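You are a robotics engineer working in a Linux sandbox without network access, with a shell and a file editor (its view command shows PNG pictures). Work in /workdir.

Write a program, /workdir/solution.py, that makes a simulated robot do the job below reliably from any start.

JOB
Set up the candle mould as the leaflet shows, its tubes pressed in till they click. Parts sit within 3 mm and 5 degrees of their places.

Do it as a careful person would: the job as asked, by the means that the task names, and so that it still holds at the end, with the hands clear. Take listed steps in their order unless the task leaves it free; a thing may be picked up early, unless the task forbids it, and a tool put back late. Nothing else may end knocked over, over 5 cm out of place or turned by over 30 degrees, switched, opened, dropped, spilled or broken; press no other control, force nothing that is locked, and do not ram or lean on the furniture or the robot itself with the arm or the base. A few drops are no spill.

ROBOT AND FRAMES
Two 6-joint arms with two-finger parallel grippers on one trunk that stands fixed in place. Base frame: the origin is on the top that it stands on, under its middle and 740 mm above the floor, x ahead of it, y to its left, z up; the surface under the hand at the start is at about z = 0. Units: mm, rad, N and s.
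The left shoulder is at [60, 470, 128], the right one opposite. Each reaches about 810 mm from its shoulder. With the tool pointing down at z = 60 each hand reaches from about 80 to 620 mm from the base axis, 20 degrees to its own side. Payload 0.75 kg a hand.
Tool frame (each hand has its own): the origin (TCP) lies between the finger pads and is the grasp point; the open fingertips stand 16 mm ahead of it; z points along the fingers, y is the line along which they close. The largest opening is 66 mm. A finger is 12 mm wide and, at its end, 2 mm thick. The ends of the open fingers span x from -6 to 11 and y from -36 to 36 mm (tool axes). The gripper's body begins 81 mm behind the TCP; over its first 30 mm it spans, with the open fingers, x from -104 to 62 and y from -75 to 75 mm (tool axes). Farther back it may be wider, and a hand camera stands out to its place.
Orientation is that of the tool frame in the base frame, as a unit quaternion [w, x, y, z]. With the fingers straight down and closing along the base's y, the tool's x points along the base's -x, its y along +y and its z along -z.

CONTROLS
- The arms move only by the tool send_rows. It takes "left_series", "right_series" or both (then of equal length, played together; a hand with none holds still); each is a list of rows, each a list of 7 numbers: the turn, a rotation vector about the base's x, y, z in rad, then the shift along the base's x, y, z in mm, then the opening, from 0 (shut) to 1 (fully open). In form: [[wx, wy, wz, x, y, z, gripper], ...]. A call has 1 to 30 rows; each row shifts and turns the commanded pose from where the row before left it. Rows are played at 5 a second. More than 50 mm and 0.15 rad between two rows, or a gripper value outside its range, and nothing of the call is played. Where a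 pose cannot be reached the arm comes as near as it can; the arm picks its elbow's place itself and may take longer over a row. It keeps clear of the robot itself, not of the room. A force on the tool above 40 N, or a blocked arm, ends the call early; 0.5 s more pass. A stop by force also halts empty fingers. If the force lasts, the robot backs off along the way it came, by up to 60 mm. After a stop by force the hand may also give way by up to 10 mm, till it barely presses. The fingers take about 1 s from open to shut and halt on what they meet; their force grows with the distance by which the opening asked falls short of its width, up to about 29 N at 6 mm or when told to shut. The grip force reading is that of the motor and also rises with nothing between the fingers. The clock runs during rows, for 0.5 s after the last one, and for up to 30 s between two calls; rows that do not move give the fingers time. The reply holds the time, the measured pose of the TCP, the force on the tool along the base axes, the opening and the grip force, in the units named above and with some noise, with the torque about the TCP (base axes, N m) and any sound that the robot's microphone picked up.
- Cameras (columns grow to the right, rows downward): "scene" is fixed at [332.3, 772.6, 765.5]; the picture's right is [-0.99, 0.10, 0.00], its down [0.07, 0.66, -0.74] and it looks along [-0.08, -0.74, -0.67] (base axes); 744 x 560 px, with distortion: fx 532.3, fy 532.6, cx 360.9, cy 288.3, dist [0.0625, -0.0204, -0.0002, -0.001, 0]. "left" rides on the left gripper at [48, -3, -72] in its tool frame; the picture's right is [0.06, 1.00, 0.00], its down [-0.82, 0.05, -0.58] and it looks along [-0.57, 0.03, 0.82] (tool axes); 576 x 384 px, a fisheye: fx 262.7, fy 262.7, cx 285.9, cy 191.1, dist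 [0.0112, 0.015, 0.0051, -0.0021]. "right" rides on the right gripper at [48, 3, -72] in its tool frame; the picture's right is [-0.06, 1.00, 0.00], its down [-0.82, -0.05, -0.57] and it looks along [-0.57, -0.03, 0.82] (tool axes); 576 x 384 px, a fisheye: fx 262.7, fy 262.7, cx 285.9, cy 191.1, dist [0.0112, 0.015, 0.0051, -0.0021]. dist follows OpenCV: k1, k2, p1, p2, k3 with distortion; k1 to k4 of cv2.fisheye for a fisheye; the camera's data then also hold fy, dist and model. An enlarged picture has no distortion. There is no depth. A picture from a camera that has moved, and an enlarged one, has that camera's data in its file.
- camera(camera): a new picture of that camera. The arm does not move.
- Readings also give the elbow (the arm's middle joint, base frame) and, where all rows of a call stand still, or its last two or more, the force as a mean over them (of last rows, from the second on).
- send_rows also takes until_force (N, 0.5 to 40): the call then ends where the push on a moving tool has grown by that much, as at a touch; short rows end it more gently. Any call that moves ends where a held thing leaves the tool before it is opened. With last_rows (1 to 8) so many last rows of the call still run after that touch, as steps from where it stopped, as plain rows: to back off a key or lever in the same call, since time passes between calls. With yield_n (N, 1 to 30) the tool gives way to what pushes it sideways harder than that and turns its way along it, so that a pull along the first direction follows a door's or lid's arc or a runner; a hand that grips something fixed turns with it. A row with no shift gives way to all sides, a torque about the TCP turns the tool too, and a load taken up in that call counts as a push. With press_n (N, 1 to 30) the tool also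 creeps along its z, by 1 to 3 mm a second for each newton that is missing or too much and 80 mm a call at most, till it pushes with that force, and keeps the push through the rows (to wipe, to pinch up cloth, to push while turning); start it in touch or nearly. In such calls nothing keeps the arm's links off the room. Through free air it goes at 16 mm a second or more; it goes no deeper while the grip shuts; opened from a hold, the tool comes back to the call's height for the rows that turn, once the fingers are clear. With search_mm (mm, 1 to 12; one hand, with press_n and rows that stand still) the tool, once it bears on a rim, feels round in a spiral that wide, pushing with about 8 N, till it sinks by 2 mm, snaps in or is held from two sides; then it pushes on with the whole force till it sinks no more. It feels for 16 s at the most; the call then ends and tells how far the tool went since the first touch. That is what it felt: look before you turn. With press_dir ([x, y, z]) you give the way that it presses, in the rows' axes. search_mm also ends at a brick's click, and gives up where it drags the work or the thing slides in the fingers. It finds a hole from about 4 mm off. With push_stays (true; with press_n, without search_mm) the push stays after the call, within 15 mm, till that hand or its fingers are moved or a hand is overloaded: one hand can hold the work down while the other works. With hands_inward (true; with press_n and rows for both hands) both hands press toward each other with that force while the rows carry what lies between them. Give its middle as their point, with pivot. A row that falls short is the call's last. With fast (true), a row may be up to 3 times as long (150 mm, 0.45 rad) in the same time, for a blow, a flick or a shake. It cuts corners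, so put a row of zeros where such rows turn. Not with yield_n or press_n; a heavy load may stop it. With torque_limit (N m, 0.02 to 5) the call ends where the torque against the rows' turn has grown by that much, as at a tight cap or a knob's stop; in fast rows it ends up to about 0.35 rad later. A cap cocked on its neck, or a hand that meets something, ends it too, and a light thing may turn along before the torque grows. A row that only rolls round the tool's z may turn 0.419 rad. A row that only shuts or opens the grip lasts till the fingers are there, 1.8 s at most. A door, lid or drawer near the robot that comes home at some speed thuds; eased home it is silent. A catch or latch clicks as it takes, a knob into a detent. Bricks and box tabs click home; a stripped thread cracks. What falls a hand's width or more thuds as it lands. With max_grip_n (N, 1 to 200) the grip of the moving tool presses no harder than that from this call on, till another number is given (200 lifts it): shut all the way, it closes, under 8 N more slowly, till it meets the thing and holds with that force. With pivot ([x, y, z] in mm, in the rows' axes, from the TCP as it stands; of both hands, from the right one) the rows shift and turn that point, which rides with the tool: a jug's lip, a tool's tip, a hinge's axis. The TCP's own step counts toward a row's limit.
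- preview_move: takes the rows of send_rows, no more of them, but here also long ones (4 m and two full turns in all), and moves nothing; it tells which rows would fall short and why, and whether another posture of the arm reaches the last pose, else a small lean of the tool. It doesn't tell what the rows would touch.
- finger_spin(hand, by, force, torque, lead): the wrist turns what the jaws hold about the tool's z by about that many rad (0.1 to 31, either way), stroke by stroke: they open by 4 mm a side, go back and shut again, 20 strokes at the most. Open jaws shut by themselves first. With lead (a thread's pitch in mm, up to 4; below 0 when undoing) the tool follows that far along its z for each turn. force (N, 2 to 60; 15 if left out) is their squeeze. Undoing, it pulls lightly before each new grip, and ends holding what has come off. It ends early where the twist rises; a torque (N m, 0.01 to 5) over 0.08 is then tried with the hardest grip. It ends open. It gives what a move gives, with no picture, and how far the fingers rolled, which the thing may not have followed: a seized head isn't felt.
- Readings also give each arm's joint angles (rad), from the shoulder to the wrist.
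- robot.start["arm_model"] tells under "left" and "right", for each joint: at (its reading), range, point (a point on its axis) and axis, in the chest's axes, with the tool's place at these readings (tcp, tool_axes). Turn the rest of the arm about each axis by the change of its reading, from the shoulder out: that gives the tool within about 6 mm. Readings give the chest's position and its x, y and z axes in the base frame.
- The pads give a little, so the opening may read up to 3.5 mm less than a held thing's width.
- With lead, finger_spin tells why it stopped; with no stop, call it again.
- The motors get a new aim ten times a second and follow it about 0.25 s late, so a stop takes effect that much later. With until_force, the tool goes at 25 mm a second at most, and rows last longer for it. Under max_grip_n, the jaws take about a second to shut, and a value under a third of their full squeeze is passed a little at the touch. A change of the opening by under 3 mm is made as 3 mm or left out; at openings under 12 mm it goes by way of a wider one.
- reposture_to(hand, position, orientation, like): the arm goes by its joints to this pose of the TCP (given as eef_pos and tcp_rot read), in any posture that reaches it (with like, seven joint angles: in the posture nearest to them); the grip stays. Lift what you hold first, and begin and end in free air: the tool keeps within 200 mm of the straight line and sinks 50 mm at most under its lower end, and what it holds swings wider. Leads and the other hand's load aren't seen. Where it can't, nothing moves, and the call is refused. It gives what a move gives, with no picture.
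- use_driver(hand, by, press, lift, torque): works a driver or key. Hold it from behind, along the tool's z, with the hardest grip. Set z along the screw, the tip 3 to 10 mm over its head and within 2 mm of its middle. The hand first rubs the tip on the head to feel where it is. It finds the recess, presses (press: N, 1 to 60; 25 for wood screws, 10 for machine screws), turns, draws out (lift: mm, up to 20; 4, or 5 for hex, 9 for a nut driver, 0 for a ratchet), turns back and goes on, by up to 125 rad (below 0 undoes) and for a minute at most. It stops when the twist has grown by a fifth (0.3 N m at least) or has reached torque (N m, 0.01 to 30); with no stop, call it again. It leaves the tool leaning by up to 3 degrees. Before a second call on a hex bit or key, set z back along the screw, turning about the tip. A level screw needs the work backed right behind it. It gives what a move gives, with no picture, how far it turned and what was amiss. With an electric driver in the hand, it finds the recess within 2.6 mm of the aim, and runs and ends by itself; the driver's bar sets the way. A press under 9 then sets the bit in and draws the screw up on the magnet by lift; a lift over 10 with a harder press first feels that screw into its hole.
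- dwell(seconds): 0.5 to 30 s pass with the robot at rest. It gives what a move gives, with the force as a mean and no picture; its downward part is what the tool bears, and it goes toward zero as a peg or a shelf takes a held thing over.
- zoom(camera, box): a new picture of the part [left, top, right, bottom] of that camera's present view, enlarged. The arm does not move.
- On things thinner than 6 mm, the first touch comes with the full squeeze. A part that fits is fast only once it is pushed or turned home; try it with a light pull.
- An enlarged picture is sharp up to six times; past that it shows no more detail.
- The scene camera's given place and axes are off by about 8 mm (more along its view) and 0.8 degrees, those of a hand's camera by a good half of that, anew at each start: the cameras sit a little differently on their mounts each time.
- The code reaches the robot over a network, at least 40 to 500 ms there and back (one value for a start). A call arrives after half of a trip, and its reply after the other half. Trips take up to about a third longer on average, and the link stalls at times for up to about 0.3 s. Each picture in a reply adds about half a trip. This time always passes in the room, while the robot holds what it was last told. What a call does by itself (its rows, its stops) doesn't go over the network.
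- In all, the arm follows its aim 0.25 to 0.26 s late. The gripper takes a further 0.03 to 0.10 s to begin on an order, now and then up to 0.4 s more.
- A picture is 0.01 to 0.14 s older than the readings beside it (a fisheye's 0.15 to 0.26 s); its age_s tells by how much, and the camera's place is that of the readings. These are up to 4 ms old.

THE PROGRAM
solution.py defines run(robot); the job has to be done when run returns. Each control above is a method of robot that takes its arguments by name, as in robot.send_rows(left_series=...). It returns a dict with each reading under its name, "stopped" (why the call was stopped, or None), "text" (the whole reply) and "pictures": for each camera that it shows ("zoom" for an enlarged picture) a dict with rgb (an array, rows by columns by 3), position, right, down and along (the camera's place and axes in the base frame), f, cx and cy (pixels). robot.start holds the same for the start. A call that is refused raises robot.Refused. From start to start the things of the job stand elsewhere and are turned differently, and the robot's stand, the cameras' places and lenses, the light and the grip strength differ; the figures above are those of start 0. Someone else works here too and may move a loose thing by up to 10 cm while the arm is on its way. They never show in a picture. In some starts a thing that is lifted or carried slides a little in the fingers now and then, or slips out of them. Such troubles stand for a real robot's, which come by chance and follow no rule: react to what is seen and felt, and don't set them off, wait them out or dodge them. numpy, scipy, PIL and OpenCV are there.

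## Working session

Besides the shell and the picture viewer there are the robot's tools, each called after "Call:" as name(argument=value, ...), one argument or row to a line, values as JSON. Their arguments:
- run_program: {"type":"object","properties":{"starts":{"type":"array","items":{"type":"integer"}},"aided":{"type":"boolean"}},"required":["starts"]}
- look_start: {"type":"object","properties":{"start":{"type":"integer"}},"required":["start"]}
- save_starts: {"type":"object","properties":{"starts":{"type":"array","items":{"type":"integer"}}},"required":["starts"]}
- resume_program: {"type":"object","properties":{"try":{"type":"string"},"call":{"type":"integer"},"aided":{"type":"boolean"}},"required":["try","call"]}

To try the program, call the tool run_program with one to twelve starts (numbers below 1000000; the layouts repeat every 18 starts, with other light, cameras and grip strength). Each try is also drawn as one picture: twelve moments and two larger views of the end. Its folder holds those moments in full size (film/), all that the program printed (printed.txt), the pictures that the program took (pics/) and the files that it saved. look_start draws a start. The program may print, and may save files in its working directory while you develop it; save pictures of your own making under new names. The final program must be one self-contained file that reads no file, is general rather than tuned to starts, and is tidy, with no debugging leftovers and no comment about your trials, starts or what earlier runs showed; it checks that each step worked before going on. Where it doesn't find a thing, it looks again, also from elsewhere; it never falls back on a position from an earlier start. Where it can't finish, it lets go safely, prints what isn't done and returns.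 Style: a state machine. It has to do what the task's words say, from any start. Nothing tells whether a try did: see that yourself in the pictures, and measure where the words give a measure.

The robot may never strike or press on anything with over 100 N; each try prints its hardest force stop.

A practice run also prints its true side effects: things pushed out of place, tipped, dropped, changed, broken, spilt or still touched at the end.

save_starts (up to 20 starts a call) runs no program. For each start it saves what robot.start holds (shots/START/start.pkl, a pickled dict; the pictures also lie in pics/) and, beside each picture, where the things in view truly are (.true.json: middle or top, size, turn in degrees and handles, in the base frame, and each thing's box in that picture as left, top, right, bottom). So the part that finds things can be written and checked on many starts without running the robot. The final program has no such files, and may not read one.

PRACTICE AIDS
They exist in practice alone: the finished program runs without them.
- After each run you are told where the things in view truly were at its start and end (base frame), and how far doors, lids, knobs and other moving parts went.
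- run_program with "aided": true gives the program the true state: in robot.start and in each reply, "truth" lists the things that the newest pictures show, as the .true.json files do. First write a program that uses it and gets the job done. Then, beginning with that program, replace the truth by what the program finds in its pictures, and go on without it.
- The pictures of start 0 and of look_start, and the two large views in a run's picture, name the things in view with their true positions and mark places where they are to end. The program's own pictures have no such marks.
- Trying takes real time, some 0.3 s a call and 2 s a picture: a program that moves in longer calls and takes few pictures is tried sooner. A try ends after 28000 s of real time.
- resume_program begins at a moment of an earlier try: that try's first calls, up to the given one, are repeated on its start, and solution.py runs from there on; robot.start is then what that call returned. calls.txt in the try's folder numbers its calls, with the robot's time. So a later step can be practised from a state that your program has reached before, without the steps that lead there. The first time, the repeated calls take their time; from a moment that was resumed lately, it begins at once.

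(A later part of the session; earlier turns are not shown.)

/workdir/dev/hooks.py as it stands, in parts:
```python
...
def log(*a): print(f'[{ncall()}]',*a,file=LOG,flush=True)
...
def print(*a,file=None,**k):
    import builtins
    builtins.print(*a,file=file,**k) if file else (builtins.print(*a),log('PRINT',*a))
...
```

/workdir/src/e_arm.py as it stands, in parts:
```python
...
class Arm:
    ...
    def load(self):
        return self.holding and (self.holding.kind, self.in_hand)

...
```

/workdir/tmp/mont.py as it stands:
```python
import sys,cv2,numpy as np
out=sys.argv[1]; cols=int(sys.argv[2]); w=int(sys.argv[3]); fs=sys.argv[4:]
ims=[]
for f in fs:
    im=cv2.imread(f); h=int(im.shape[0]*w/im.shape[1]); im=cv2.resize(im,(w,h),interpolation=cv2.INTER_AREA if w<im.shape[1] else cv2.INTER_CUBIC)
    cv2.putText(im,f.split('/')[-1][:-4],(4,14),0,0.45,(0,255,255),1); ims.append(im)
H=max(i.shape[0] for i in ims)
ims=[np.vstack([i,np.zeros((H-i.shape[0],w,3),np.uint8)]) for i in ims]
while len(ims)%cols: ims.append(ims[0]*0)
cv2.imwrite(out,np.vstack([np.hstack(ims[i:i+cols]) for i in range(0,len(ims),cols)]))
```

```bash
cd /workdir; grep -v "settle" runs/025_start82/out.txt | cut -c1-260 | head -100
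```

```text
[0] >> survey 0s c0 
[42] [('base', 209, -49), ('leaflet', 565, -121), ('pin block', 305, 150), ('pin', 296, 208), ('pin', 308, 149), ('pin', 320, 91), ('tube block', 179, 221), ('pan', 47, -280), ('bar', 343, -185), ('tube', 456, -193), ('tube', 312, -21), ('tube', 179, 339)]
[42] >> choose 79s c0 
[44]    fit1 examine tube 0.38 n206 m0.29 [ 0.   0.  -0.3  2.8 -3.   1.5]
[44]    fit2 examine tube 0.36 n204 m0.28 [-0.   0.  -0.2  3.2 -3.6  1. ]
[46]    fit3 examine tube 0.44 n193 m0.23 [ 0.   0.   0.1  6.3 -4.6 -8.2]
[46]    fit4 examine tube 0.34 n231 m0.17 [-0.   0.  -1.   7.4 -2.4 -8.1]
[46] PRINT choose: the tube is not where it was
[46] >> recover 97s c0 
[46] >> choose 97s c0 
[46] >> search 97s c0 
[48] [('base', 209, -49), ('leaflet', 565, -121), ('pin block', 305, 150), ('pin', 296, 208), ('pin', 308, 149), ('pin', 320, 91), ('tube block', 179, 221), ('pan', 47, -280), ('bar', 343, -185), ('tube', 312, -21), ('tube', 179, 339), ('tube', 457, -242)]
[48] >> choose 100s c0 
[50]    fit5 examine tube 0.86 n206 m0.53 [-0.  -0.   2.1  1.1  0.3 -0.5]
[50]    fit6 examine tube 0.63 n204 m0.35 [-0.   0.   2.2 -3.4 -0.5  0.4]
[54]    fit7 examine tube 0.86 n211 m0.55 [-0.   0.   2.   0.3  1.8  2.8]
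[54]    fit8 examine tube 0.61 n211 m0.38 [-0.   0.   2.  -2.5 -1.4  2. ]
[57]    fit9 examine tube 0.45 n204 m0.33 [ 0.   0.  -0.5  1.6  3.   3.9]
[57]    fit10 examine tube 0.48 n202 m0.35 [-0.  -0.  -0.6  2.6 -6.5  4.2]
[59]    fit11 examine tube 0.47 n195 m0.33 [-0.   0.   0.   5.1  4.2 -4.4]
[59]    fit12 examine tube 0.42 n236 m0.31 [ 0.  -0.  -1.1  6.3 -0.  -4.9]
[59] PRINT choose: the tube is not where it was
[59] >> recover 131s c0 
[59] >> choose 131s c0 
[59] >> search 131s c0 
[61] [('base', 209, -49), ('leaflet', 565, -121), ('pin block', 305, 150), ('pin', 296, 208), ('pin', 308, 149), ('pin', 320, 91), ('tube block', 179, 221), ('pan', 47, -280), ('bar', 343, -185), ('tube', 311, -21), ('tube', 178, 340), ('tube', 457, -185)]
[61] >> choose 135s c0 
[63]    fit13 examine tube 0.35 n207 m0.27 [ 0.  -0.  -0.6  2.4 -2.8  1.9]
[63]    fit14 examine tube 0.37 n202 m0.26 [-0.  -0.  -0.5  3.5 -8.8  1.4]
[65]    fit15 examine tube 0.44 n190 m0.23 [ 0.   0.  -0.1  5.8 -5.9 -7.6]
[65]    fit16 examine tube 0.34 n219 m0.18 [-0.   0.  -1.2  7.2 -4.3 -7.5]
[65] PRINT choose: the tube is not where it was
[65] >> recover 141s c0 
[65] >> choose 141s c0 
[65] >> search 141s c0 
[67] [('base', 209, -49), ('leaflet', 565, -121), ('pin block', 305, 150), ('pin', 296, 208), ('pin', 308, 149), ('pin', 320, 91), ('tube block', 179, 221), ('pan', 47, -280), ('bar', 343, -185), ('tube', 311, -21), ('tube', 178, 340), ('tube', 458, -190)]
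[67] >> choose 144s c0 
[69]    fit17 examine tube 0.37 n208 m0.28 [ 0.   0.  -0.5  0.6 -3.1  2.7]
[69]    fit18 examine tube 0.28 n202 m0.19 [ 0.  -0.  -0.6  4.2 -0.9 -3.1]
[71]    fit19 examine tube 0.46 n186 m0.21 [-0.  -0.  -0.2  5.4 -2.4 -8.5]
[71]    fit20 examine tube 0.36 n211 m0.16 [ 0.   0.  -1.3  6.9  1.3 -8.6]
[71] PRINT choose: the tube is not where it was
[71] >> recover 150s c0 
[71] >> choose 150s c0 
[71] >> search 150s c0 
[73] [('base', 209, -49), ('leaflet', 565, -121), ('pin block', 305, 150), ('pin', 296, 208), ('pin', 308, 149), ('pin', 320, 91), ('tube block', 179, 221), ('pan', 47, -280), ('bar', 343, -185), ('tube', 311, -21), ('tube', 178, 340), ('tube', 457, -266)]
[73] >> choose 153s c0 
[75]    fit21 examine tube 0.41 n204 m0.32 [-0.   0.  -0.6  0.3  4.1  1. ]
[75]    fit22 examine tube 0.45 n208 m0.35 [-0.   0.  -0.5  1.4  4.8  1.6]
[77]    fit23 examine tube 0.54 n193 m0.34 [ 0.  -0.   0.1  4.4 10.7 -4.5]
[77]    fit24 examine tube 0.64 n236 m0.45 [ 0.   0.  -1.2  5.9  2.5 -5.7]
[77] >> take 160s c0 ('left', 'tube', array([311., -21.,  14.]), 0.0, np.float64(9.1), np.float64(45.9))
[83]    fit25 measure tube 0.95 n233 m0.63 [-0.3 -0.1 -0.2 -0.5  0.9  1.7]
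[85]    fit26 measure tube 0.95 n233 m0.62 [ 0.1  0.  -0.  -0.3  0.2 -0.4]
[94] >> carry 199s c0 
[95]    fit27 measure_held tube 0.96 n209 m0.66 [ 0.3  0.  -0.4 -0.5  0.6  0. ]
[97] >> set_in 208s c0 
[98]    fit28 measure_held tube 0.93 n204 m0.65 [ 0.1 -0.  -0.   0.3 -0.3 -0. ]
[98]    fit29 measure base 0.77 n191 m0.51 [ 0.2  0.2 -0.   0.8 -1.6  2.2]
[104]    fit30 measure_held tube 0.93 n213 m0.66 [ 0.   0.  -0.  -0.1  0.1 -0. ]
[104]    fit31 measure base 0.85 n166 m0.57 [ 0.1  0.2  0.1  0.3 -1.1  2.4]
[106]    fit32 measure_held tube 0.94 n213 m0.66 [ 0. -0. -0.  0. -0. -0.]
[106]    fit33 measure base 0.86 n168 m0.58 [ 0.1  0.1  0.1  0.3 -1.5  2. ]
[111]    fit34 measure_held tube 0.96 n213 m0.67 [ 0.  0. -0. -0.  0. -0.]
[111]    fit35 measure base 0.91 n169 m0.61 [ 0.   0.2  0.1  0.3 -1.3  2.1]
[111]    lined [-0.1  0.2  0.  -0.8  0.5 19.7] [-0.2, -0.3, -1.4] 24.6 32.5 []
[112]    lowered True [-0.1 -0.1  0.2  0.3 -1.2  1.1] [0.2, -3.0, -1.0] 24.4 33.1 []
[112] >> press 228s c0 
[113]    push 14 [ 0.1 -0.2 -0.2  0.3 -1.  -0.1]  [0.41, -0.22, 9.04] 24.0 33.2 []
[114]    push 24 [ 0.3 -0.3 -0.4  0.  -0.8 -0.5]  [0.15, -0.41, 15.16] 24.0 33.3 []
[115]    HEARD ['heard: snap'] play ['push', 'push', 'press_held', 'press', 'g']
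[115]    push 31 [ 0.1 -0.2 -0.3  0.1 -0.6 -1.2]  [0.05, -0.15, 17.56] 24.0 32.5 ['heard: snap']
[116] >> release 236s c1 
[119]    fit36 measure base 0.84 n385 m0.60 [ 0.   0.   0.1  0.1 -1.2  2.2]
[119]    fit37 inspect tube 0.97 n205 m0.71 [ 0.   0.1  0.  -0.1  0.1 -0.4]
[119]    fit38 inspect tube 0.98 n205 m0.71 [ 0.1  0.2  0.  -0.2  0.2 -0.4]
[119]    inspect True tube 
[119] >> choose 240s c1 
[119] >> take 240s c1 ('left', 'tube', array([178., 340.,  18.]), 60.0, np.float64(14.7), np.float64(45.9))
[126]    fit39 measure tube 0.93 n235 m0.61 [-0.1 -0.2 -0.1  0.5 -0.3 -2.9]
[128]    fit40 measure tube 0.91 n234 m0.60 [-0.  -0.   0.1  0.1  0.3 -0.5]
[136] PRINT take: the fingers missed the tube
[136] >> recover 266s c1 
[138] >> choose 270s c1 
[138] >> search 270s c1 
[141] [('base', 209, -49), ('leaflet', 565, -121), ('pin block', 305, 150), ('pin', 296, 208), ('pin', 308, 149), ('pin', 320, 91), ('tube block', 179, 221), ('pan', 47, -280), ('bar', 343, -185), ('tube', 462, -263), ('tube', 174, 343)]
[141] >> choose 276s c1 
[143]    fit41 examine tube 0.90 n206 m0.58 [ 0.   0.   2.   5.4 -1.5  3.2]
[143]    fit42 examine tube 0.64 n215 m0.40 [ 0.   0.   2.   2.5 -4.7  3.2]
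[143] >> take 279s c1 ('left', 'tube', array([178., 340.,  18.]), 60.0, np.float64(14.7), np.float64(45.9))
[148]    fit43 measure tube 0.91 n221 m0.60 [-0.1 -0.2  0.1  1.  -0.  -3.4]
[150]    fit44 measure tube 0.91 n222 m0.61 [-0.  -0.   0.   0.3 -0.3  0.2]
[156] PRINT take: the robot refuses: row 1 steps farther than a row can; nothing moved
[156] >> recover 301s c1 
[157] >> choose 303s c1 
[157] >> check 303s c1 
[158] PRINT check: the robot refuses: row 1 steps farther than a row can; nothing moved
[158] >> recover 303s c1 
[159] >> choose 305s c1 
[159] >> check 305s c1 
```

View /workdir/runs/025_start82/film.png

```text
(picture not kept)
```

```bash
cd /workdir; grep "^\[1[235][0-9]\]" runs/025_start82/out.txt | grep settle; python3 - <<'E'
import pickle,numpy as np
np.set_printoptions(precision=2,suppress=True,linewidth=160)
L=pickle.load(open('runs/025_start82/log.pkl','rb'))
for i in list(range(128,139))+list(range(150,159)):
    n,k,r=L[i]
    rows=np.array(k.get('left_series',[[0]*7]))
    print(i,n,len(rows),rows[:,:6].sum(0),rows[-1,6].round(2),'|',r.get('left_eef_pos'),r.get('left_wrist_force'),r.get('left_opening'),r.get('left_joint angles'),r.get('stopped'))
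print(np.array(L[156][1]['left_series'])[:4])
E
d=runs/025_start82/fits; python3 tmp/mont.py tmp/m.png 3 500 $d/39.jpg $d/40.jpg $d/41.jpg $d/1.jpg $d/24.jpg $d/44.jpg
```

```text
[132]    settle 8.9 -> [-0.4  1.7  8.3] [ 0.3 -0.2 -0.4] 4
[135]    settle 28.4 -> [-4.9 11.2 32.6] [ 1.4 -0.3  0. ] 2
[154]    settle 51.3 -> [ 3.2 87.  73.7] [15.3 -3.2 -3.6] 4
128 zoom 1 [0 0 0 0 0 0] 0 | None None None None None
129 send_rows 4 [ 0.01  0.01  0.01 -0.88  1.4  -6.8 ] 0.7 | [157.4, 351.8, 50.0] [-1.2, -1.4, 2.9] 46.0 [1.03, -0.674, 0.0, 2.784, -0.15, 0.86, 0.574] None
130 send_rows 4 [ 0.01  0.01  0.01 -1.29  2.18 -4.13] 0.7 | [157.4, 351.9, 49.9] [-1.6, -1.9, 2.9] 46.0 [1.03, -0.674, 0.0, 2.786, -0.15, 0.86, 0.574] None
131 send_rows 4 [ 0.01  0.01  0.01 -1.26  2.05 -3.83] 0.7 | [157.4, 352.0, 49.9] [-1.0, -1.5, 2.7] 46.0 [1.03, -0.674, 0.0, 2.786, -0.15, 0.86, 0.574] None
132 send_rows 4 [ 0.01  0.01  0.01 -1.39  2.14 -3.8 ] 0.7 | [157.3, 352.0, 49.8] [-1.5, -0.8, 2.8] 46.0 [1.03, -0.674, 0.0, 2.786, -0.15, 0.86, 0.574] None
133 send_rows 8 [  0.01   0.01   0.01   0.18   2.25 -22.54] 0.7 | [157.2, 352.3, 49.7] [-2.1, -1.3, 1.5] 46.0 [1.03, -0.674, 0.0, 2.786, -0.15, 0.86, 0.574] None
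134 send_rows 6 [ 0.01  0.    0.02 -0.47  5.57 -4.59] 0.7 | [156.4, 358.9, 54.3] [1.0, -4.9, -3.8] 45.6 [1.025, -0.707, 0.0, 2.782, -0.157, 0.913, 0.574] None
135 send_rows 6 [ 0.01  0.01  0.02 -1.47  5.27 -4.61] 0.7 | [156.3, 359.4, 54.5] [0.9, -3.9, -3.9] 45.8 [1.023, -0.709, 0.0, 2.78, -0.157, 0.916, 0.572] None
136 send_rows 3 [0. 0. 0. 0. 0. 0.] 0.0 | [156.5, 361.0, 54.6] [0.5, -3.0, -0.2] 0.0 [1.018, -0.707, 0.0, 2.78, -0.155, 0.922, 0.571] None
137 send_rows 3 [0. 0. 0. 0. 0. 0.] 0.6 | [156.9, 359.8, 55.5] [1.6, -1.6, 0.3] 39.8 [1.018, -0.707, 0.0, 2.777, -0.155, 0.922, 0.576] None
138 send_rows 7 [ 0.05 -0.01  0.04 -0.77  8.22 54.22] 0.6 | [155.4, 368.2, 109.8] [-1.0, 0.2, 2.7] 40.0 [1.054, -0.815, 0.0, 2.627, -0.175, 1.223, 0.614] None
150 zoom 1 [0 0 0 0 0 0] 0 | None None None None None
151 send_rows 8 [ 0.01 -0.    0.01  1.72  6.59 -5.5 ] 0.7 | [141.3, 372.4, 87.1] [2.2, -5.5, -2.3] 45.8 [1.559, -0.728, 0.0, 2.719, -0.431, 1.286, 1.052] None
152 send_rows 8 [ 0.01 -0.    0.01  1.08  6.61 -3.87] 0.7 | [146.1, 393.4, 107.8] [1.5, -2.5, -3.5] 46.4 [1.574, -0.798, 0.0, 2.693, -0.45, 1.454, 0.988] None
153 send_rows 11 [ 0.01 -0.    0.01  0.82  6.9  -3.76] 0.7 | [151.2, 408.3, 112.3] [-0.5, 0.3, 2.9] 46.0 [1.557, -0.836, 0.0, 2.704, -0.469, 1.515, 0.946] None
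154 send_rows 12 [ 0.01 -0.    0.01  0.52  7.6  -3.86] 0.7 | [154.4, 428.5, 113.7] [-0.6, 0.7, 1.4] 46.0 [1.555, -0.88, 0.0, 2.731, -0.487, 1.588, 0.923] None
155 send_rows 23 [  0.01   0.04   0.02  -3.92  16.39 -17.54] 0.7 | [169.7, 483.9, 153.3] [1.2, 2.2, 3.1] 46.0 [1.548, -1.021, 0.0, 2.719, -0.621, 1.902, 0.723] None
156 send_rows 22 [-0.   -0.02  0.07 -5.22 10.11 -3.87] 0.7 | None None None None None
157 send_rows 3 [0. 0. 0. 0. 0. 0.] 0.6 | [169.9, 483.5, 152.9] [-2.2, -0.4, 2.2] 40.0 [1.545, -1.021, 0.0, 2.719, -0.621, 1.897, 0.721] None
158 send_rows 21 [ -0.25  -0.33   0.74 229.88  73.37 246.08] 0.6 | None None None None None
[[ 0.12 -0.1  -0.06 18.54 17.07 25.46  0.7 ]
 [ 0.12 -0.08 -0.03 12.72 19.91 28.08  0.7 ]
 [ 0.13 -0.05 -0.01  6.08 22.85 29.    0.7 ]
 [ 0.12 -0.03  0.02 -0.89 25.48 28.28  0.7 ]]
```

View /workdir/tmp/m.png

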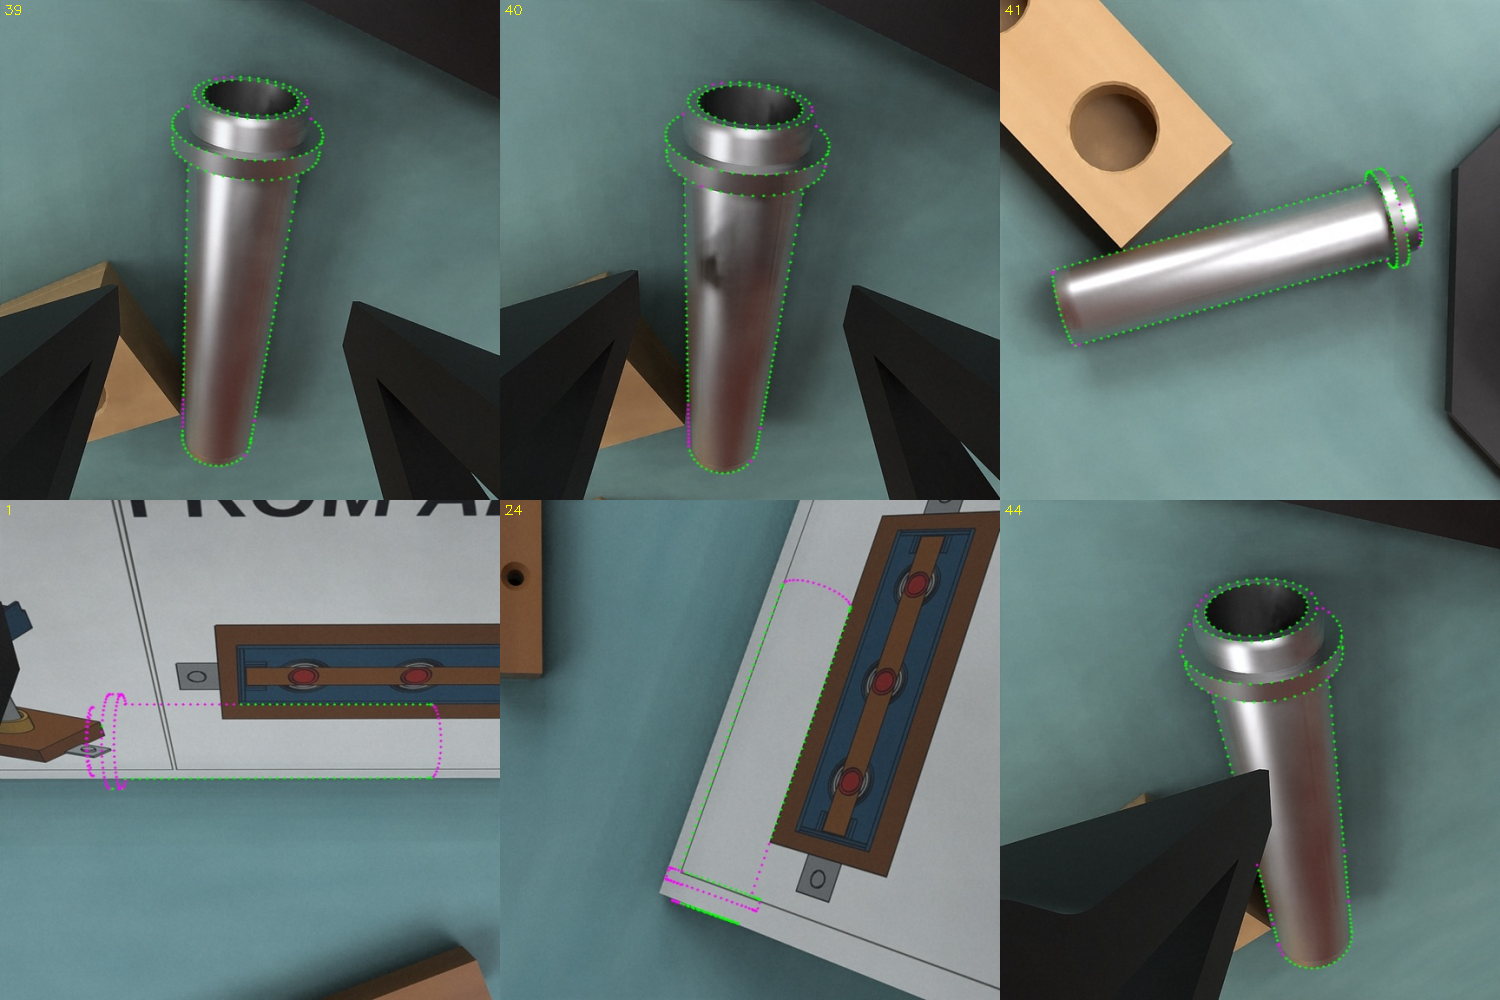

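```bash
cd /workdir; wc -l src/*.py; cat dev/build.sh; cat src/a_geom.py src/b_shape.py src/c_parts.py
```

```text
    97 src/a_geom.py
   165 src/b_shape.py
   152 src/c_parts.py
   233 src/d_view.py
   263 src/e_arm.py
   127 src/f_room.py
   212 src/g_find.py
    95 src/h_calib.py
   193 src/i_plan.py
   191 src/j_scout.py
   205 src/k_hands.py
   231 src/m_job.py
  2164 total
#!/bin/bash
cd /workdir; cat src/[a-y]_*.py "$@" > solution.py; python3 -m py_compile solution.py && wc -l solution.py
import itertools
from contextlib import suppress
from dataclasses import dataclass, replace

import cv2
import numpy as np
from scipy.optimize import least_squares
from scipy.spatial import ConvexHull
from scipy.spatial.transform import Rotation

X, Y, Z = np.eye(3)
DEG = np.pi / 180


# ------------------------------------------------------------------ poses (4 x 4 matrices, mm)

def unit(v):
    v = np.asarray(v, float)
    return v / np.maximum(np.linalg.norm(v, axis=-1, keepdims=True), 1e-12)


def wrap(angle):
    return (angle + np.pi) % (2 * np.pi) - np.pi


def rot(vector):
    return cv2.Rodrigues(np.asarray(vector, float))[0]


def rotvec(matrix):
    return Rotation.from_matrix(matrix[:3, :3]).as_rotvec()


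def spin(axis, angles):
    """Turns about axis 0, 1 or 2, one for each angle."""
    angles = np.asarray(angles, float)
    i, j = (axis + 1) % 3, (axis + 2) % 3
    out = np.zeros(angles.shape + (3, 3))
    out[..., axis, axis] = 1
    out[..., i, i] = out[..., j, j] = np.cos(angles)
    out[..., j, i] = np.sin(angles)
    out[..., i, j] = -out[..., j, i]
    return out


def pose(place=(0, 0, 0), turn=None):
    place, turn = np.asarray(place, float), np.eye(3) if turn is None else turn
    out = np.zeros(np.broadcast_shapes(place.shape[:-1], turn.shape[:-2]) + (4, 4))
    out[..., :3, :3], out[..., :3, 3], out[..., 3, 3] = turn, place, 1
    return out


def flat_pose(x, y, yaw, z=0.0):
    return pose((x, y, z), rot(Z * yaw))


def inv(T):
    return pose(-T[:3, :3].T @ T[:3, 3], T[:3, :3].T)


def apply(T, points):
    points = np.asarray(points, float) @ np.swapaxes(T[..., :3, :3], -1, -2)
    return points + (T[:3, 3] if T.ndim == 2 else T[..., None, :3, 3])


def shifted(T, shift):
    return pose(T[..., :3, 3] + shift, T[..., :3, :3])


def twisted(T, twist):
    """T turned about its own origin and shifted, both along the outer axes."""
    return pose(T[:3, 3] + twist[3:], rot(twist[:3]) @ T[:3, :3])


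def twist_between(A, B):
    return np.r_[rotvec(B[:3, :3] @ A[:3, :3].T), B[:3, 3] - A[:3, 3]]


def yaw_of(v):
    return np.arctan2(v[1], v[0])


def angle_between(a, b):
    return np.arccos(np.clip(unit(a) @ unit(b), -1, 1))


def turn_onto(a, b):
    return rot(unit(np.cross(a, b)) * angle_between(a, b))


def slides(*directions):
    """Ways in which a pose may be off, as twists of one standard deviation."""
    return np.array([np.r_[0, 0, 0, d] for d in directions], float)


def turns(T, pivot, *axes):
    return np.array([np.r_[a, np.cross(a, T[:3, 3] - pivot)] for a in axes], float)


# ------------------------------------------------------------------ shapes

@dataclass
class Solid:
    """An upright box or cylinder, with round holes (x, y, radius) right through it."""
    lo: np.ndarray
    hi: np.ndarray
    round: bool = False
    holes: tuple = ()

    def blocks(self, points, eye):
        """Which of the points does it hide from the eye?"""
        lo, hi = self.lo + 0.2, self.hi - 0.2
        way = eye - points
        way = np.where(np.abs(way) < 1e-9, 1e-9, way)
        a, b = (lo - points) / way, (hi - points) / way
        enter = np.maximum(np.minimum(a, b).max(1), 0)
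        leave = np.minimum(np.maximum(a, b).min(1), 1)

        def through(x, y, radius):
            p, d = points[:, :2] - (x, y), way[:, :2]
            dd = (d * d).sum(1)
            middle = -(p * d).sum(1) / dd
            half = middle ** 2 - ((p * p).sum(1) - radius ** 2) / dd
            half = np.where(half > 0, np.sqrt(np.abs(half)), -1)
            return middle - half, middle + half

        if self.round:
            a, b = through(*(lo + hi)[:2] / 2, (hi[0] - lo[0]) / 2)
            enter, leave = np.maximum(enter, a), np.minimum(leave, b)
        hidden = leave > enter
        for x, y, radius in self.holes:
            a, b = through(x, y, radius + 0.2)
            hidden &= ~((a <= enter) & (b >= leave))
        return hidden

    def distance(self, points):
        gap = np.abs(points - (self.lo + self.hi) / 2) - (self.hi - self.lo) / 2
        if self.round:
            side = np.linalg.norm(points[..., :2] - (self.lo + self.hi)[:2] / 2, axis=-1)
            gap = np.stack([side - (self.hi[0] - self.lo[0]) / 2, gap[..., 2]], -1)
        return np.linalg.norm(np.maximum(gap, 0), axis=-1) + np.minimum(gap.max(-1), 0)


class Hull:
    """The convex solid around some points."""

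    def __init__(self, corners):
        self.planes = np.unique(ConvexHull(corners).equations.round(6), axis=0)
        self.lo, self.hi = np.min(corners, 0), np.max(corners, 0)

    def blocks(self, points, eye):
        height = points @ self.planes[:, :3].T + self.planes[:, 3] + 0.2
        slope = (eye - points) @ self.planes[:, :3].T
        meet = -height / np.where(np.abs(slope) < 1e-9, 1e-9, slope)
        enter = np.where(slope < -1e-9, meet, 0).max(1, initial=0)
        return np.where(slope < -1e-9, 1, meet).min(1, initial=1) > enter

    def distance(self, points):
        return (points @ self.planes[:, :3].T + self.planes[:, 3]).max(-1)


class Shape:
    """A rigid thing: solids that hide and collide, and the edges that a picture shows of it."""

    def __init__(self, step=3.0):
        self.step, self.solids, self.barrels = step, [], []
        self.points, self.tangents = np.zeros((0, 3)), np.zeros((0, 3))

    def _edge(self, points, tangents):
        self.points = np.vstack([self.points, points])
        self.tangents = np.vstack([self.tangents, np.broadcast_to(tangents, points.shape)])
        return self

    def line(self, *corners):
        for a, b in zip(np.array(corners[:-1], float), np.array(corners[1:], float)):
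            n = max(2, int(np.linalg.norm(b - a) / self.step))
            self._edge(a + np.outer((np.arange(n) + 0.5) / n, b - a), unit(b - a))
        return self

    def circle(self, x, radius, z, count=None):
        count = count or max(14, int(2 * np.pi * radius / (0.8 * self.step)))
        a = np.arange(count) * 2 * np.pi / count
        c, s = np.cos(a), np.sin(a)
        return self._edge(np.c_[x + radius * c, radius * s, z + 0 * a], np.c_[-s, c, 0 * a])

    def rectangle(self, x0, x1, y0, y1, z):
        return self.line((x0, y0, z), (x1, y0, z), (x1, y1, z), (x0, y1, z), (x0, y0, z))

    def box(self, xs, ys, zs, holes=(), edges="top foot posts"):
        lo, hi = np.sort(np.array([xs, ys, zs], float)).T
        self.solids.append(Solid(lo, hi, False, holes))
        for name, z in (("top", hi[2]), ("foot", lo[2])):
            if name in edges:
                self.rectangle(lo[0], hi[0], lo[1], hi[1], z)
        if "posts" in edges:
            for x, y in itertools.product(xs, ys):
                self.line((x, y, lo[2]), (x, y, hi[2]))
        return self

    def cylinder(self, x, radius, zs, bore=None, edges="top foot sides"):
        holes = ((x, 0, bore),) if bore else ()
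        self.solids.append(Solid(np.array([x - radius, -radius, zs[0]]),
                                 np.array([x + radius, radius, zs[1]]), True, holes))
        for name, z in (("top", zs[1]), ("foot", zs[0])):
            if name in edges:
                self.circle(x, radius, z)
        if "sides" in edges:
            self.barrels.append((x, radius, zs))
        return self

    def hull(self, corners):
        self.solids.append(Hull(corners))
        return self

    def joined(self, *placed):
        """A new shape: this one with others set into it, each given as (shape, shift)."""
        out = Shape(self.step)
        for shape, shift in ((self, (0, 0, 0)), *placed):
            x, y, z = shift = np.array(shift, float)
            out._edge(shape.points + shift, shape.tangents)
            out.barrels += [(bx + x, r, (z0 + z, z1 + z)) for bx, r, (z0, z1) in shape.barrels]
            out.solids += [Solid(s.lo + shift, s.hi + shift, s.round,
                                 tuple((hx + x, hy + y, r) for hx, hy, r in s.holes))
                           for s in shape.solids]
        return out

    def outline(self, eye):
        """Edge points and their directions, with the barrels' sides as seen from the eye."""
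        points, tangents = [self.points], [self.tangents]
        for x, radius, (z0, z1) in self.barrels:
            out = eye[:2] - (x, 0)
            if np.linalg.norm(out) < radius * 1.05:
                continue
            n = max(2, int((z1 - z0) / self.step))
            z = z0 + (np.arange(n) + 0.5) / n * (z1 - z0)
            for side in (-1, 1):
                a = yaw_of(out) + side * np.arccos(radius / np.linalg.norm(out))
                points.append(np.c_[0 * z + x + radius * np.cos(a), 0 * z + radius * np.sin(a), z])
                tangents.append(np.tile(Z, (n, 1)))
        return np.vstack(points), np.vstack(tangents)

    def bounds(self):
        """The centre and radius of a ball around it."""
        lo, hi = np.min([s.lo for s in self.solids], 0), np.max([s.hi for s in self.solids], 0)
        return (lo + hi) / 2, np.linalg.norm(hi - lo) / 2

    def blocks(self, points, eye):
        hidden = np.zeros(len(points), bool)
        for solid in self.solids:
            hidden |= solid.blocks(points, eye)
        return hidden

    def distance(self, points):
        return np.min([solid.distance(points) for solid in self.solids], axis=0)

    def room_for(self, centres, radii, far=60.0):
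        """For each row of balls, the least gap between it and the shape, up to far."""
        middle, reach = self.bounds()
        near = np.linalg.norm(centres - middle, axis=-1) - radii < reach + far
        gaps = np.full(near.shape, far)
        gaps[near] = self.distance(centres[near]) - np.broadcast_to(radii, near.shape)[near]
        return np.minimum(gaps.min(-1), far)


# ------------------------------------------------------------------ the mould and its surroundings

SLOTS = (-60.0, 0.0, 60.0)      # sockets and holes, along the x of the base, pan, bar and blocks
SOCKET_FLOOR, SOCKET_RIM = 20.0, 35.7
TUBE_LENGTH, FLANGE_TOP = 120.0, 114.0
SADDLE_FLOOR, SADDLE_TOP = 14.8, 24.5
BAR_HEIGHT = 17.7
PIN_SHAFT, PIN_LENGTH = 130.0, 148.0
PIN_BLOCK_TOP, PIN_IN_BLOCK = 50.0, 5.5
ROUND = ("tube", "pin")


def both(a):
    return -a, a


def base_shape():
    shape = Shape().box(both(104.7), both(42.1), (0, 18.2), edges="top")
    shape.rectangle(*both(104.9), *both(41.9), 1.1)
    shape.box(both(125), both(10), (0, 4), edges="")
    for x in SLOTS:
        shape.cylinder(x, 17.9, (SOCKET_FLOOR, SOCKET_RIM), bore=13.15)
        shape.circle(x, 14.7, SOCKET_RIM).circle(x, 13.15, SOCKET_RIM - 1.9)
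    return shape


def tube_shape():
    shape = Shape(2.5).cylinder(0, 12.95, (1.6, 110), edges="foot sides").cylinder(0, 16.45, (110, FLANGE_TOP))
    shape.cylinder(0, 13, (FLANGE_TOP, TUBE_LENGTH - 1), bore=10, edges="")
    return shape.circle(0, 11.96, TUBE_LENGTH).circle(0, 10.05, TUBE_LENGTH)


def pan_shape():
    shape = Shape(2.5).box(both(94.6), both(26.55), (0, 1.2), [(x, 0, 13.7) for x in SLOTS], "foot")
    shape.box(both(94.6), both(26.55), (0.8, 4.8), [(x, 0, 15) for x in SLOTS], "")
    for x in SLOTS:
        shape.circle(x, 13.7, 1).circle(x, 15, 4.8)
    for k in (-1, 1):
        shape.box(both(93.6), (24.1 * k, 26.55 * k), (0, 15.7), edges="top")
        shape.box((91.15 * k, 94.7 * k), both(24), (0, 22.5), edges="")
        shape.box((79.6 * k, 91.15 * k), both(13.1), (3, SADDLE_FLOOR), edges="")
        for x, y, z in ((79.6, 8.4, SADDLE_FLOOR), (91.15, 24, 22.5), (94.7, 24, SADDLE_TOP)):
            shape.line((x * k, -y, z), (x * k, y, z))
        for j in (-1, 1):
            shape.box((79.6 * k, 91.15 * k), (8.45 * j, 13.1 * j), (3, 22.5), edges="")
            for y, z in ((8.45, 22.5), (10.5, SADDLE_TOP), (13.05, SADDLE_TOP)):
                shape.line((79.6 * k, y * j, z), (91.15 * k, y * j, z))
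    return shape


def bar_shape():
    shape = Shape(2.5).box(both(90.5), both(8.05), (0, BAR_HEIGHT), [(x, 0, 4.4) for x in SLOTS])
    shape.box(both(90), both(7.5), (0, BAR_HEIGHT - 2.1), [(x, 0, 2.4) for x in SLOTS], "")
    for x in SLOTS:
        shape.circle(x, 4.4, BAR_HEIGHT).circle(x, 2.4, BAR_HEIGHT - 2.1).circle(x, 2.4, 0)
    return shape


def pin_shape():
    shape = Shape(2.0).cylinder(0, 1.9, (2.5, PIN_SHAFT), edges="foot sides")
    shape.cylinder(0, 7.8, (PIN_SHAFT, PIN_LENGTH - 3), edges="sides")
    return shape.circle(0, 7.8, PIN_SHAFT, 48).circle(0, 5.9, PIN_LENGTH, 36)


def block_shape(length, height, hole):
    shape = Shape().box(both(length / 2), both(25), (0, height))
    for x in SLOTS:
        shape.circle(x, hole, height)
    return shape


def leaflet_shape():
    side = ((-96.5, 0), (39, 265), (96.5, 0))
    shape = Shape(8).hull([(x, y, z) for x in both(210) for y, z in side])
    return shape.line(*[(x, *side[k]) for x, k in ((-210, 0), (210, 0), (210, 1), (-210, 1), (-210, 0))])


def finger_shape(gap):
    """Both fingers in the tool's axes, with the edges that the hand's own camera sees."""
    shape = Shape(1.0)
    sections = ((15.5, -1.5, 8.3, 0, 1.6), (-12, -11.6, 13.7, 2.7, 14), (-30, -18.2, 21, 4.5, 23),
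                (-48, -25, 28, 6.3, 26), (-72, -18, 20, 7, 26))
    for k in (-1, 1):
        def at(x, y, z):
            return x, k * (gap / 2 + y), z
        shape.line(at(8.32, -0.06, 15.5), at(-1.55, -0.06, 15.5), at(-16.39, 4.06, -25))
        shape.line(at(8.32, 1.58, 15.5), at(13.67, 13.94, -12))
        shape.hull([at(x, y, z) for z, x0, x1, y0, y1 in sections for x in (x0, x1) for y in (y0, y1)])
    return shape.box((-20, 20), both(75), (-96, -72), edges="")


def hand_balls(gap):
    """Balls (x, y, z, radius) that fill the gripper, in the tool's axes; the bulky parts padded."""
    finger = [(x, y, z, r) for z, xs, y, r in (
        (14.7, (-0.8, 7.5), 0.9, 0.9), (8, (-2.3, 7.6), 2.8, 2.2), (0, (-3.6, 7.6), 5, 3.7),
        (-10, (-5.5, 8), 7.8, 5.5), (-22, (-8, 10), 11.5, 8), (-38, (-13, 1, 16), 14.5, 12),
        (-58, (-10, 10), 15, 14)) for x in xs]
    body = [(x, y, -84, 18) for x in (-8, 8) for y in range(-63, 64, 21)]
    body += [(30, 0, -80, 13), (48, 0, -79, 18), (-15, 0, -112, 35), (-50, 0, -120, 22),
             (-88, 8, -112, 32), (-88, -8, -112, 32)]
    return np.array([(x, k * (gap / 2 + y), z, r) for k in (-1, 1) for x, y, z, r in finger] + body)


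def ball_row(a, b, radius, count):
    return np.c_[np.linspace(a, b, count), np.full(count, radius)]


SHAPES = {"base": base_shape(), "tube": tube_shape(), "pan": pan_shape(), "bar": bar_shape(),
          "pin": pin_shape(), "tube block": block_shape(180, 22, 14),
          "pin block": block_shape(170, PIN_BLOCK_TOP, 3.3), "leaflet": leaflet_shape()}
SHAPES["stand"] = SHAPES["base"].joined(*[(SHAPES["tube"], (x, 0, SOCKET_FLOOR)) for x in SLOTS])
PART_BALLS = {
    "tube": np.vstack([ball_row((0, 0, 10), (0, 0, 95), 14, 7), [(0, 0, 108, 18)]]),
    "pan": np.vstack([ball_row((-84, y, 12), (84, y, 12), 15, 9) for y in both(14)]),
    "bar": ball_row((-83, 0, 9), (83, 0, 9), 11, 13),
    "pin": np.vstack([ball_row((0, 0, 3), (0, 0, 125), 5, 14), [(0, 0, 139, 11)]])}
# How each thing can lie on the table, seen from a frame under its middle with x along it.
LYING_TUBE = pose((-60, 0, 12.95), spin(1, 88.2 * DEG))
RESTS = {kind: [np.eye(4)] for kind in SHAPES}
RESTS["tube"] = [LYING_TUBE, flat_pose(0, 0, np.pi) @ LYING_TUBE]
RESTS["pin"] = [pose((-74, 0, 1.9), spin(1, 87.4 * DEG))]
RESTS["pan"].append(pose(Z * SADDLE_TOP, spin(0, np.pi)))
RESTS["bar"] += [pose(Z * height / 2, spin(0, roll * DEG)) @ pose(-Z * BAR_HEIGHT / 2)
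                 for roll, height in ((90, 16.1), (-90, 16.1), (180, BAR_HEIGHT))]
MAST = Shape().cylinder(0, 50, (0, 46), edges="").cylinder(0, 38, (0, 90), edges="").hull(
    [(x + 24 * np.cos(a), 24 * np.sin(a), z) for x, z in ((3, 60), (-170, 600))
     for a in np.arange(8) * np.pi / 4])
ARM_FOOT = Shape().cylinder(0, 108, (0, 20), edges="").cylinder(0, 66, (0, 150), edges="").box(
    (-190, 0), both(55), (0, 75), edges="")


@dataclass(eq=False)
class Thing:
    kind: str
    T: np.ndarray
    slot: float = None      # where along the base it has been set in; None while it is loose
    sure: bool = False      # has a close look told which way round it lies?
    pressed: int = 0        # of a tube: the number of the last press that should have sent it home

    @property
    def shape(self):
        return SHAPES[self.kind]

    @property
    def upright(self):
        return self.T[2, 2] > 0.9

    @property
    def middle(self):
        return apply(self.T, Z * {"tube": TUBE_LENGTH / 2, "pin": PIN_LENGTH - 9}.get(self.kind, 10))
```

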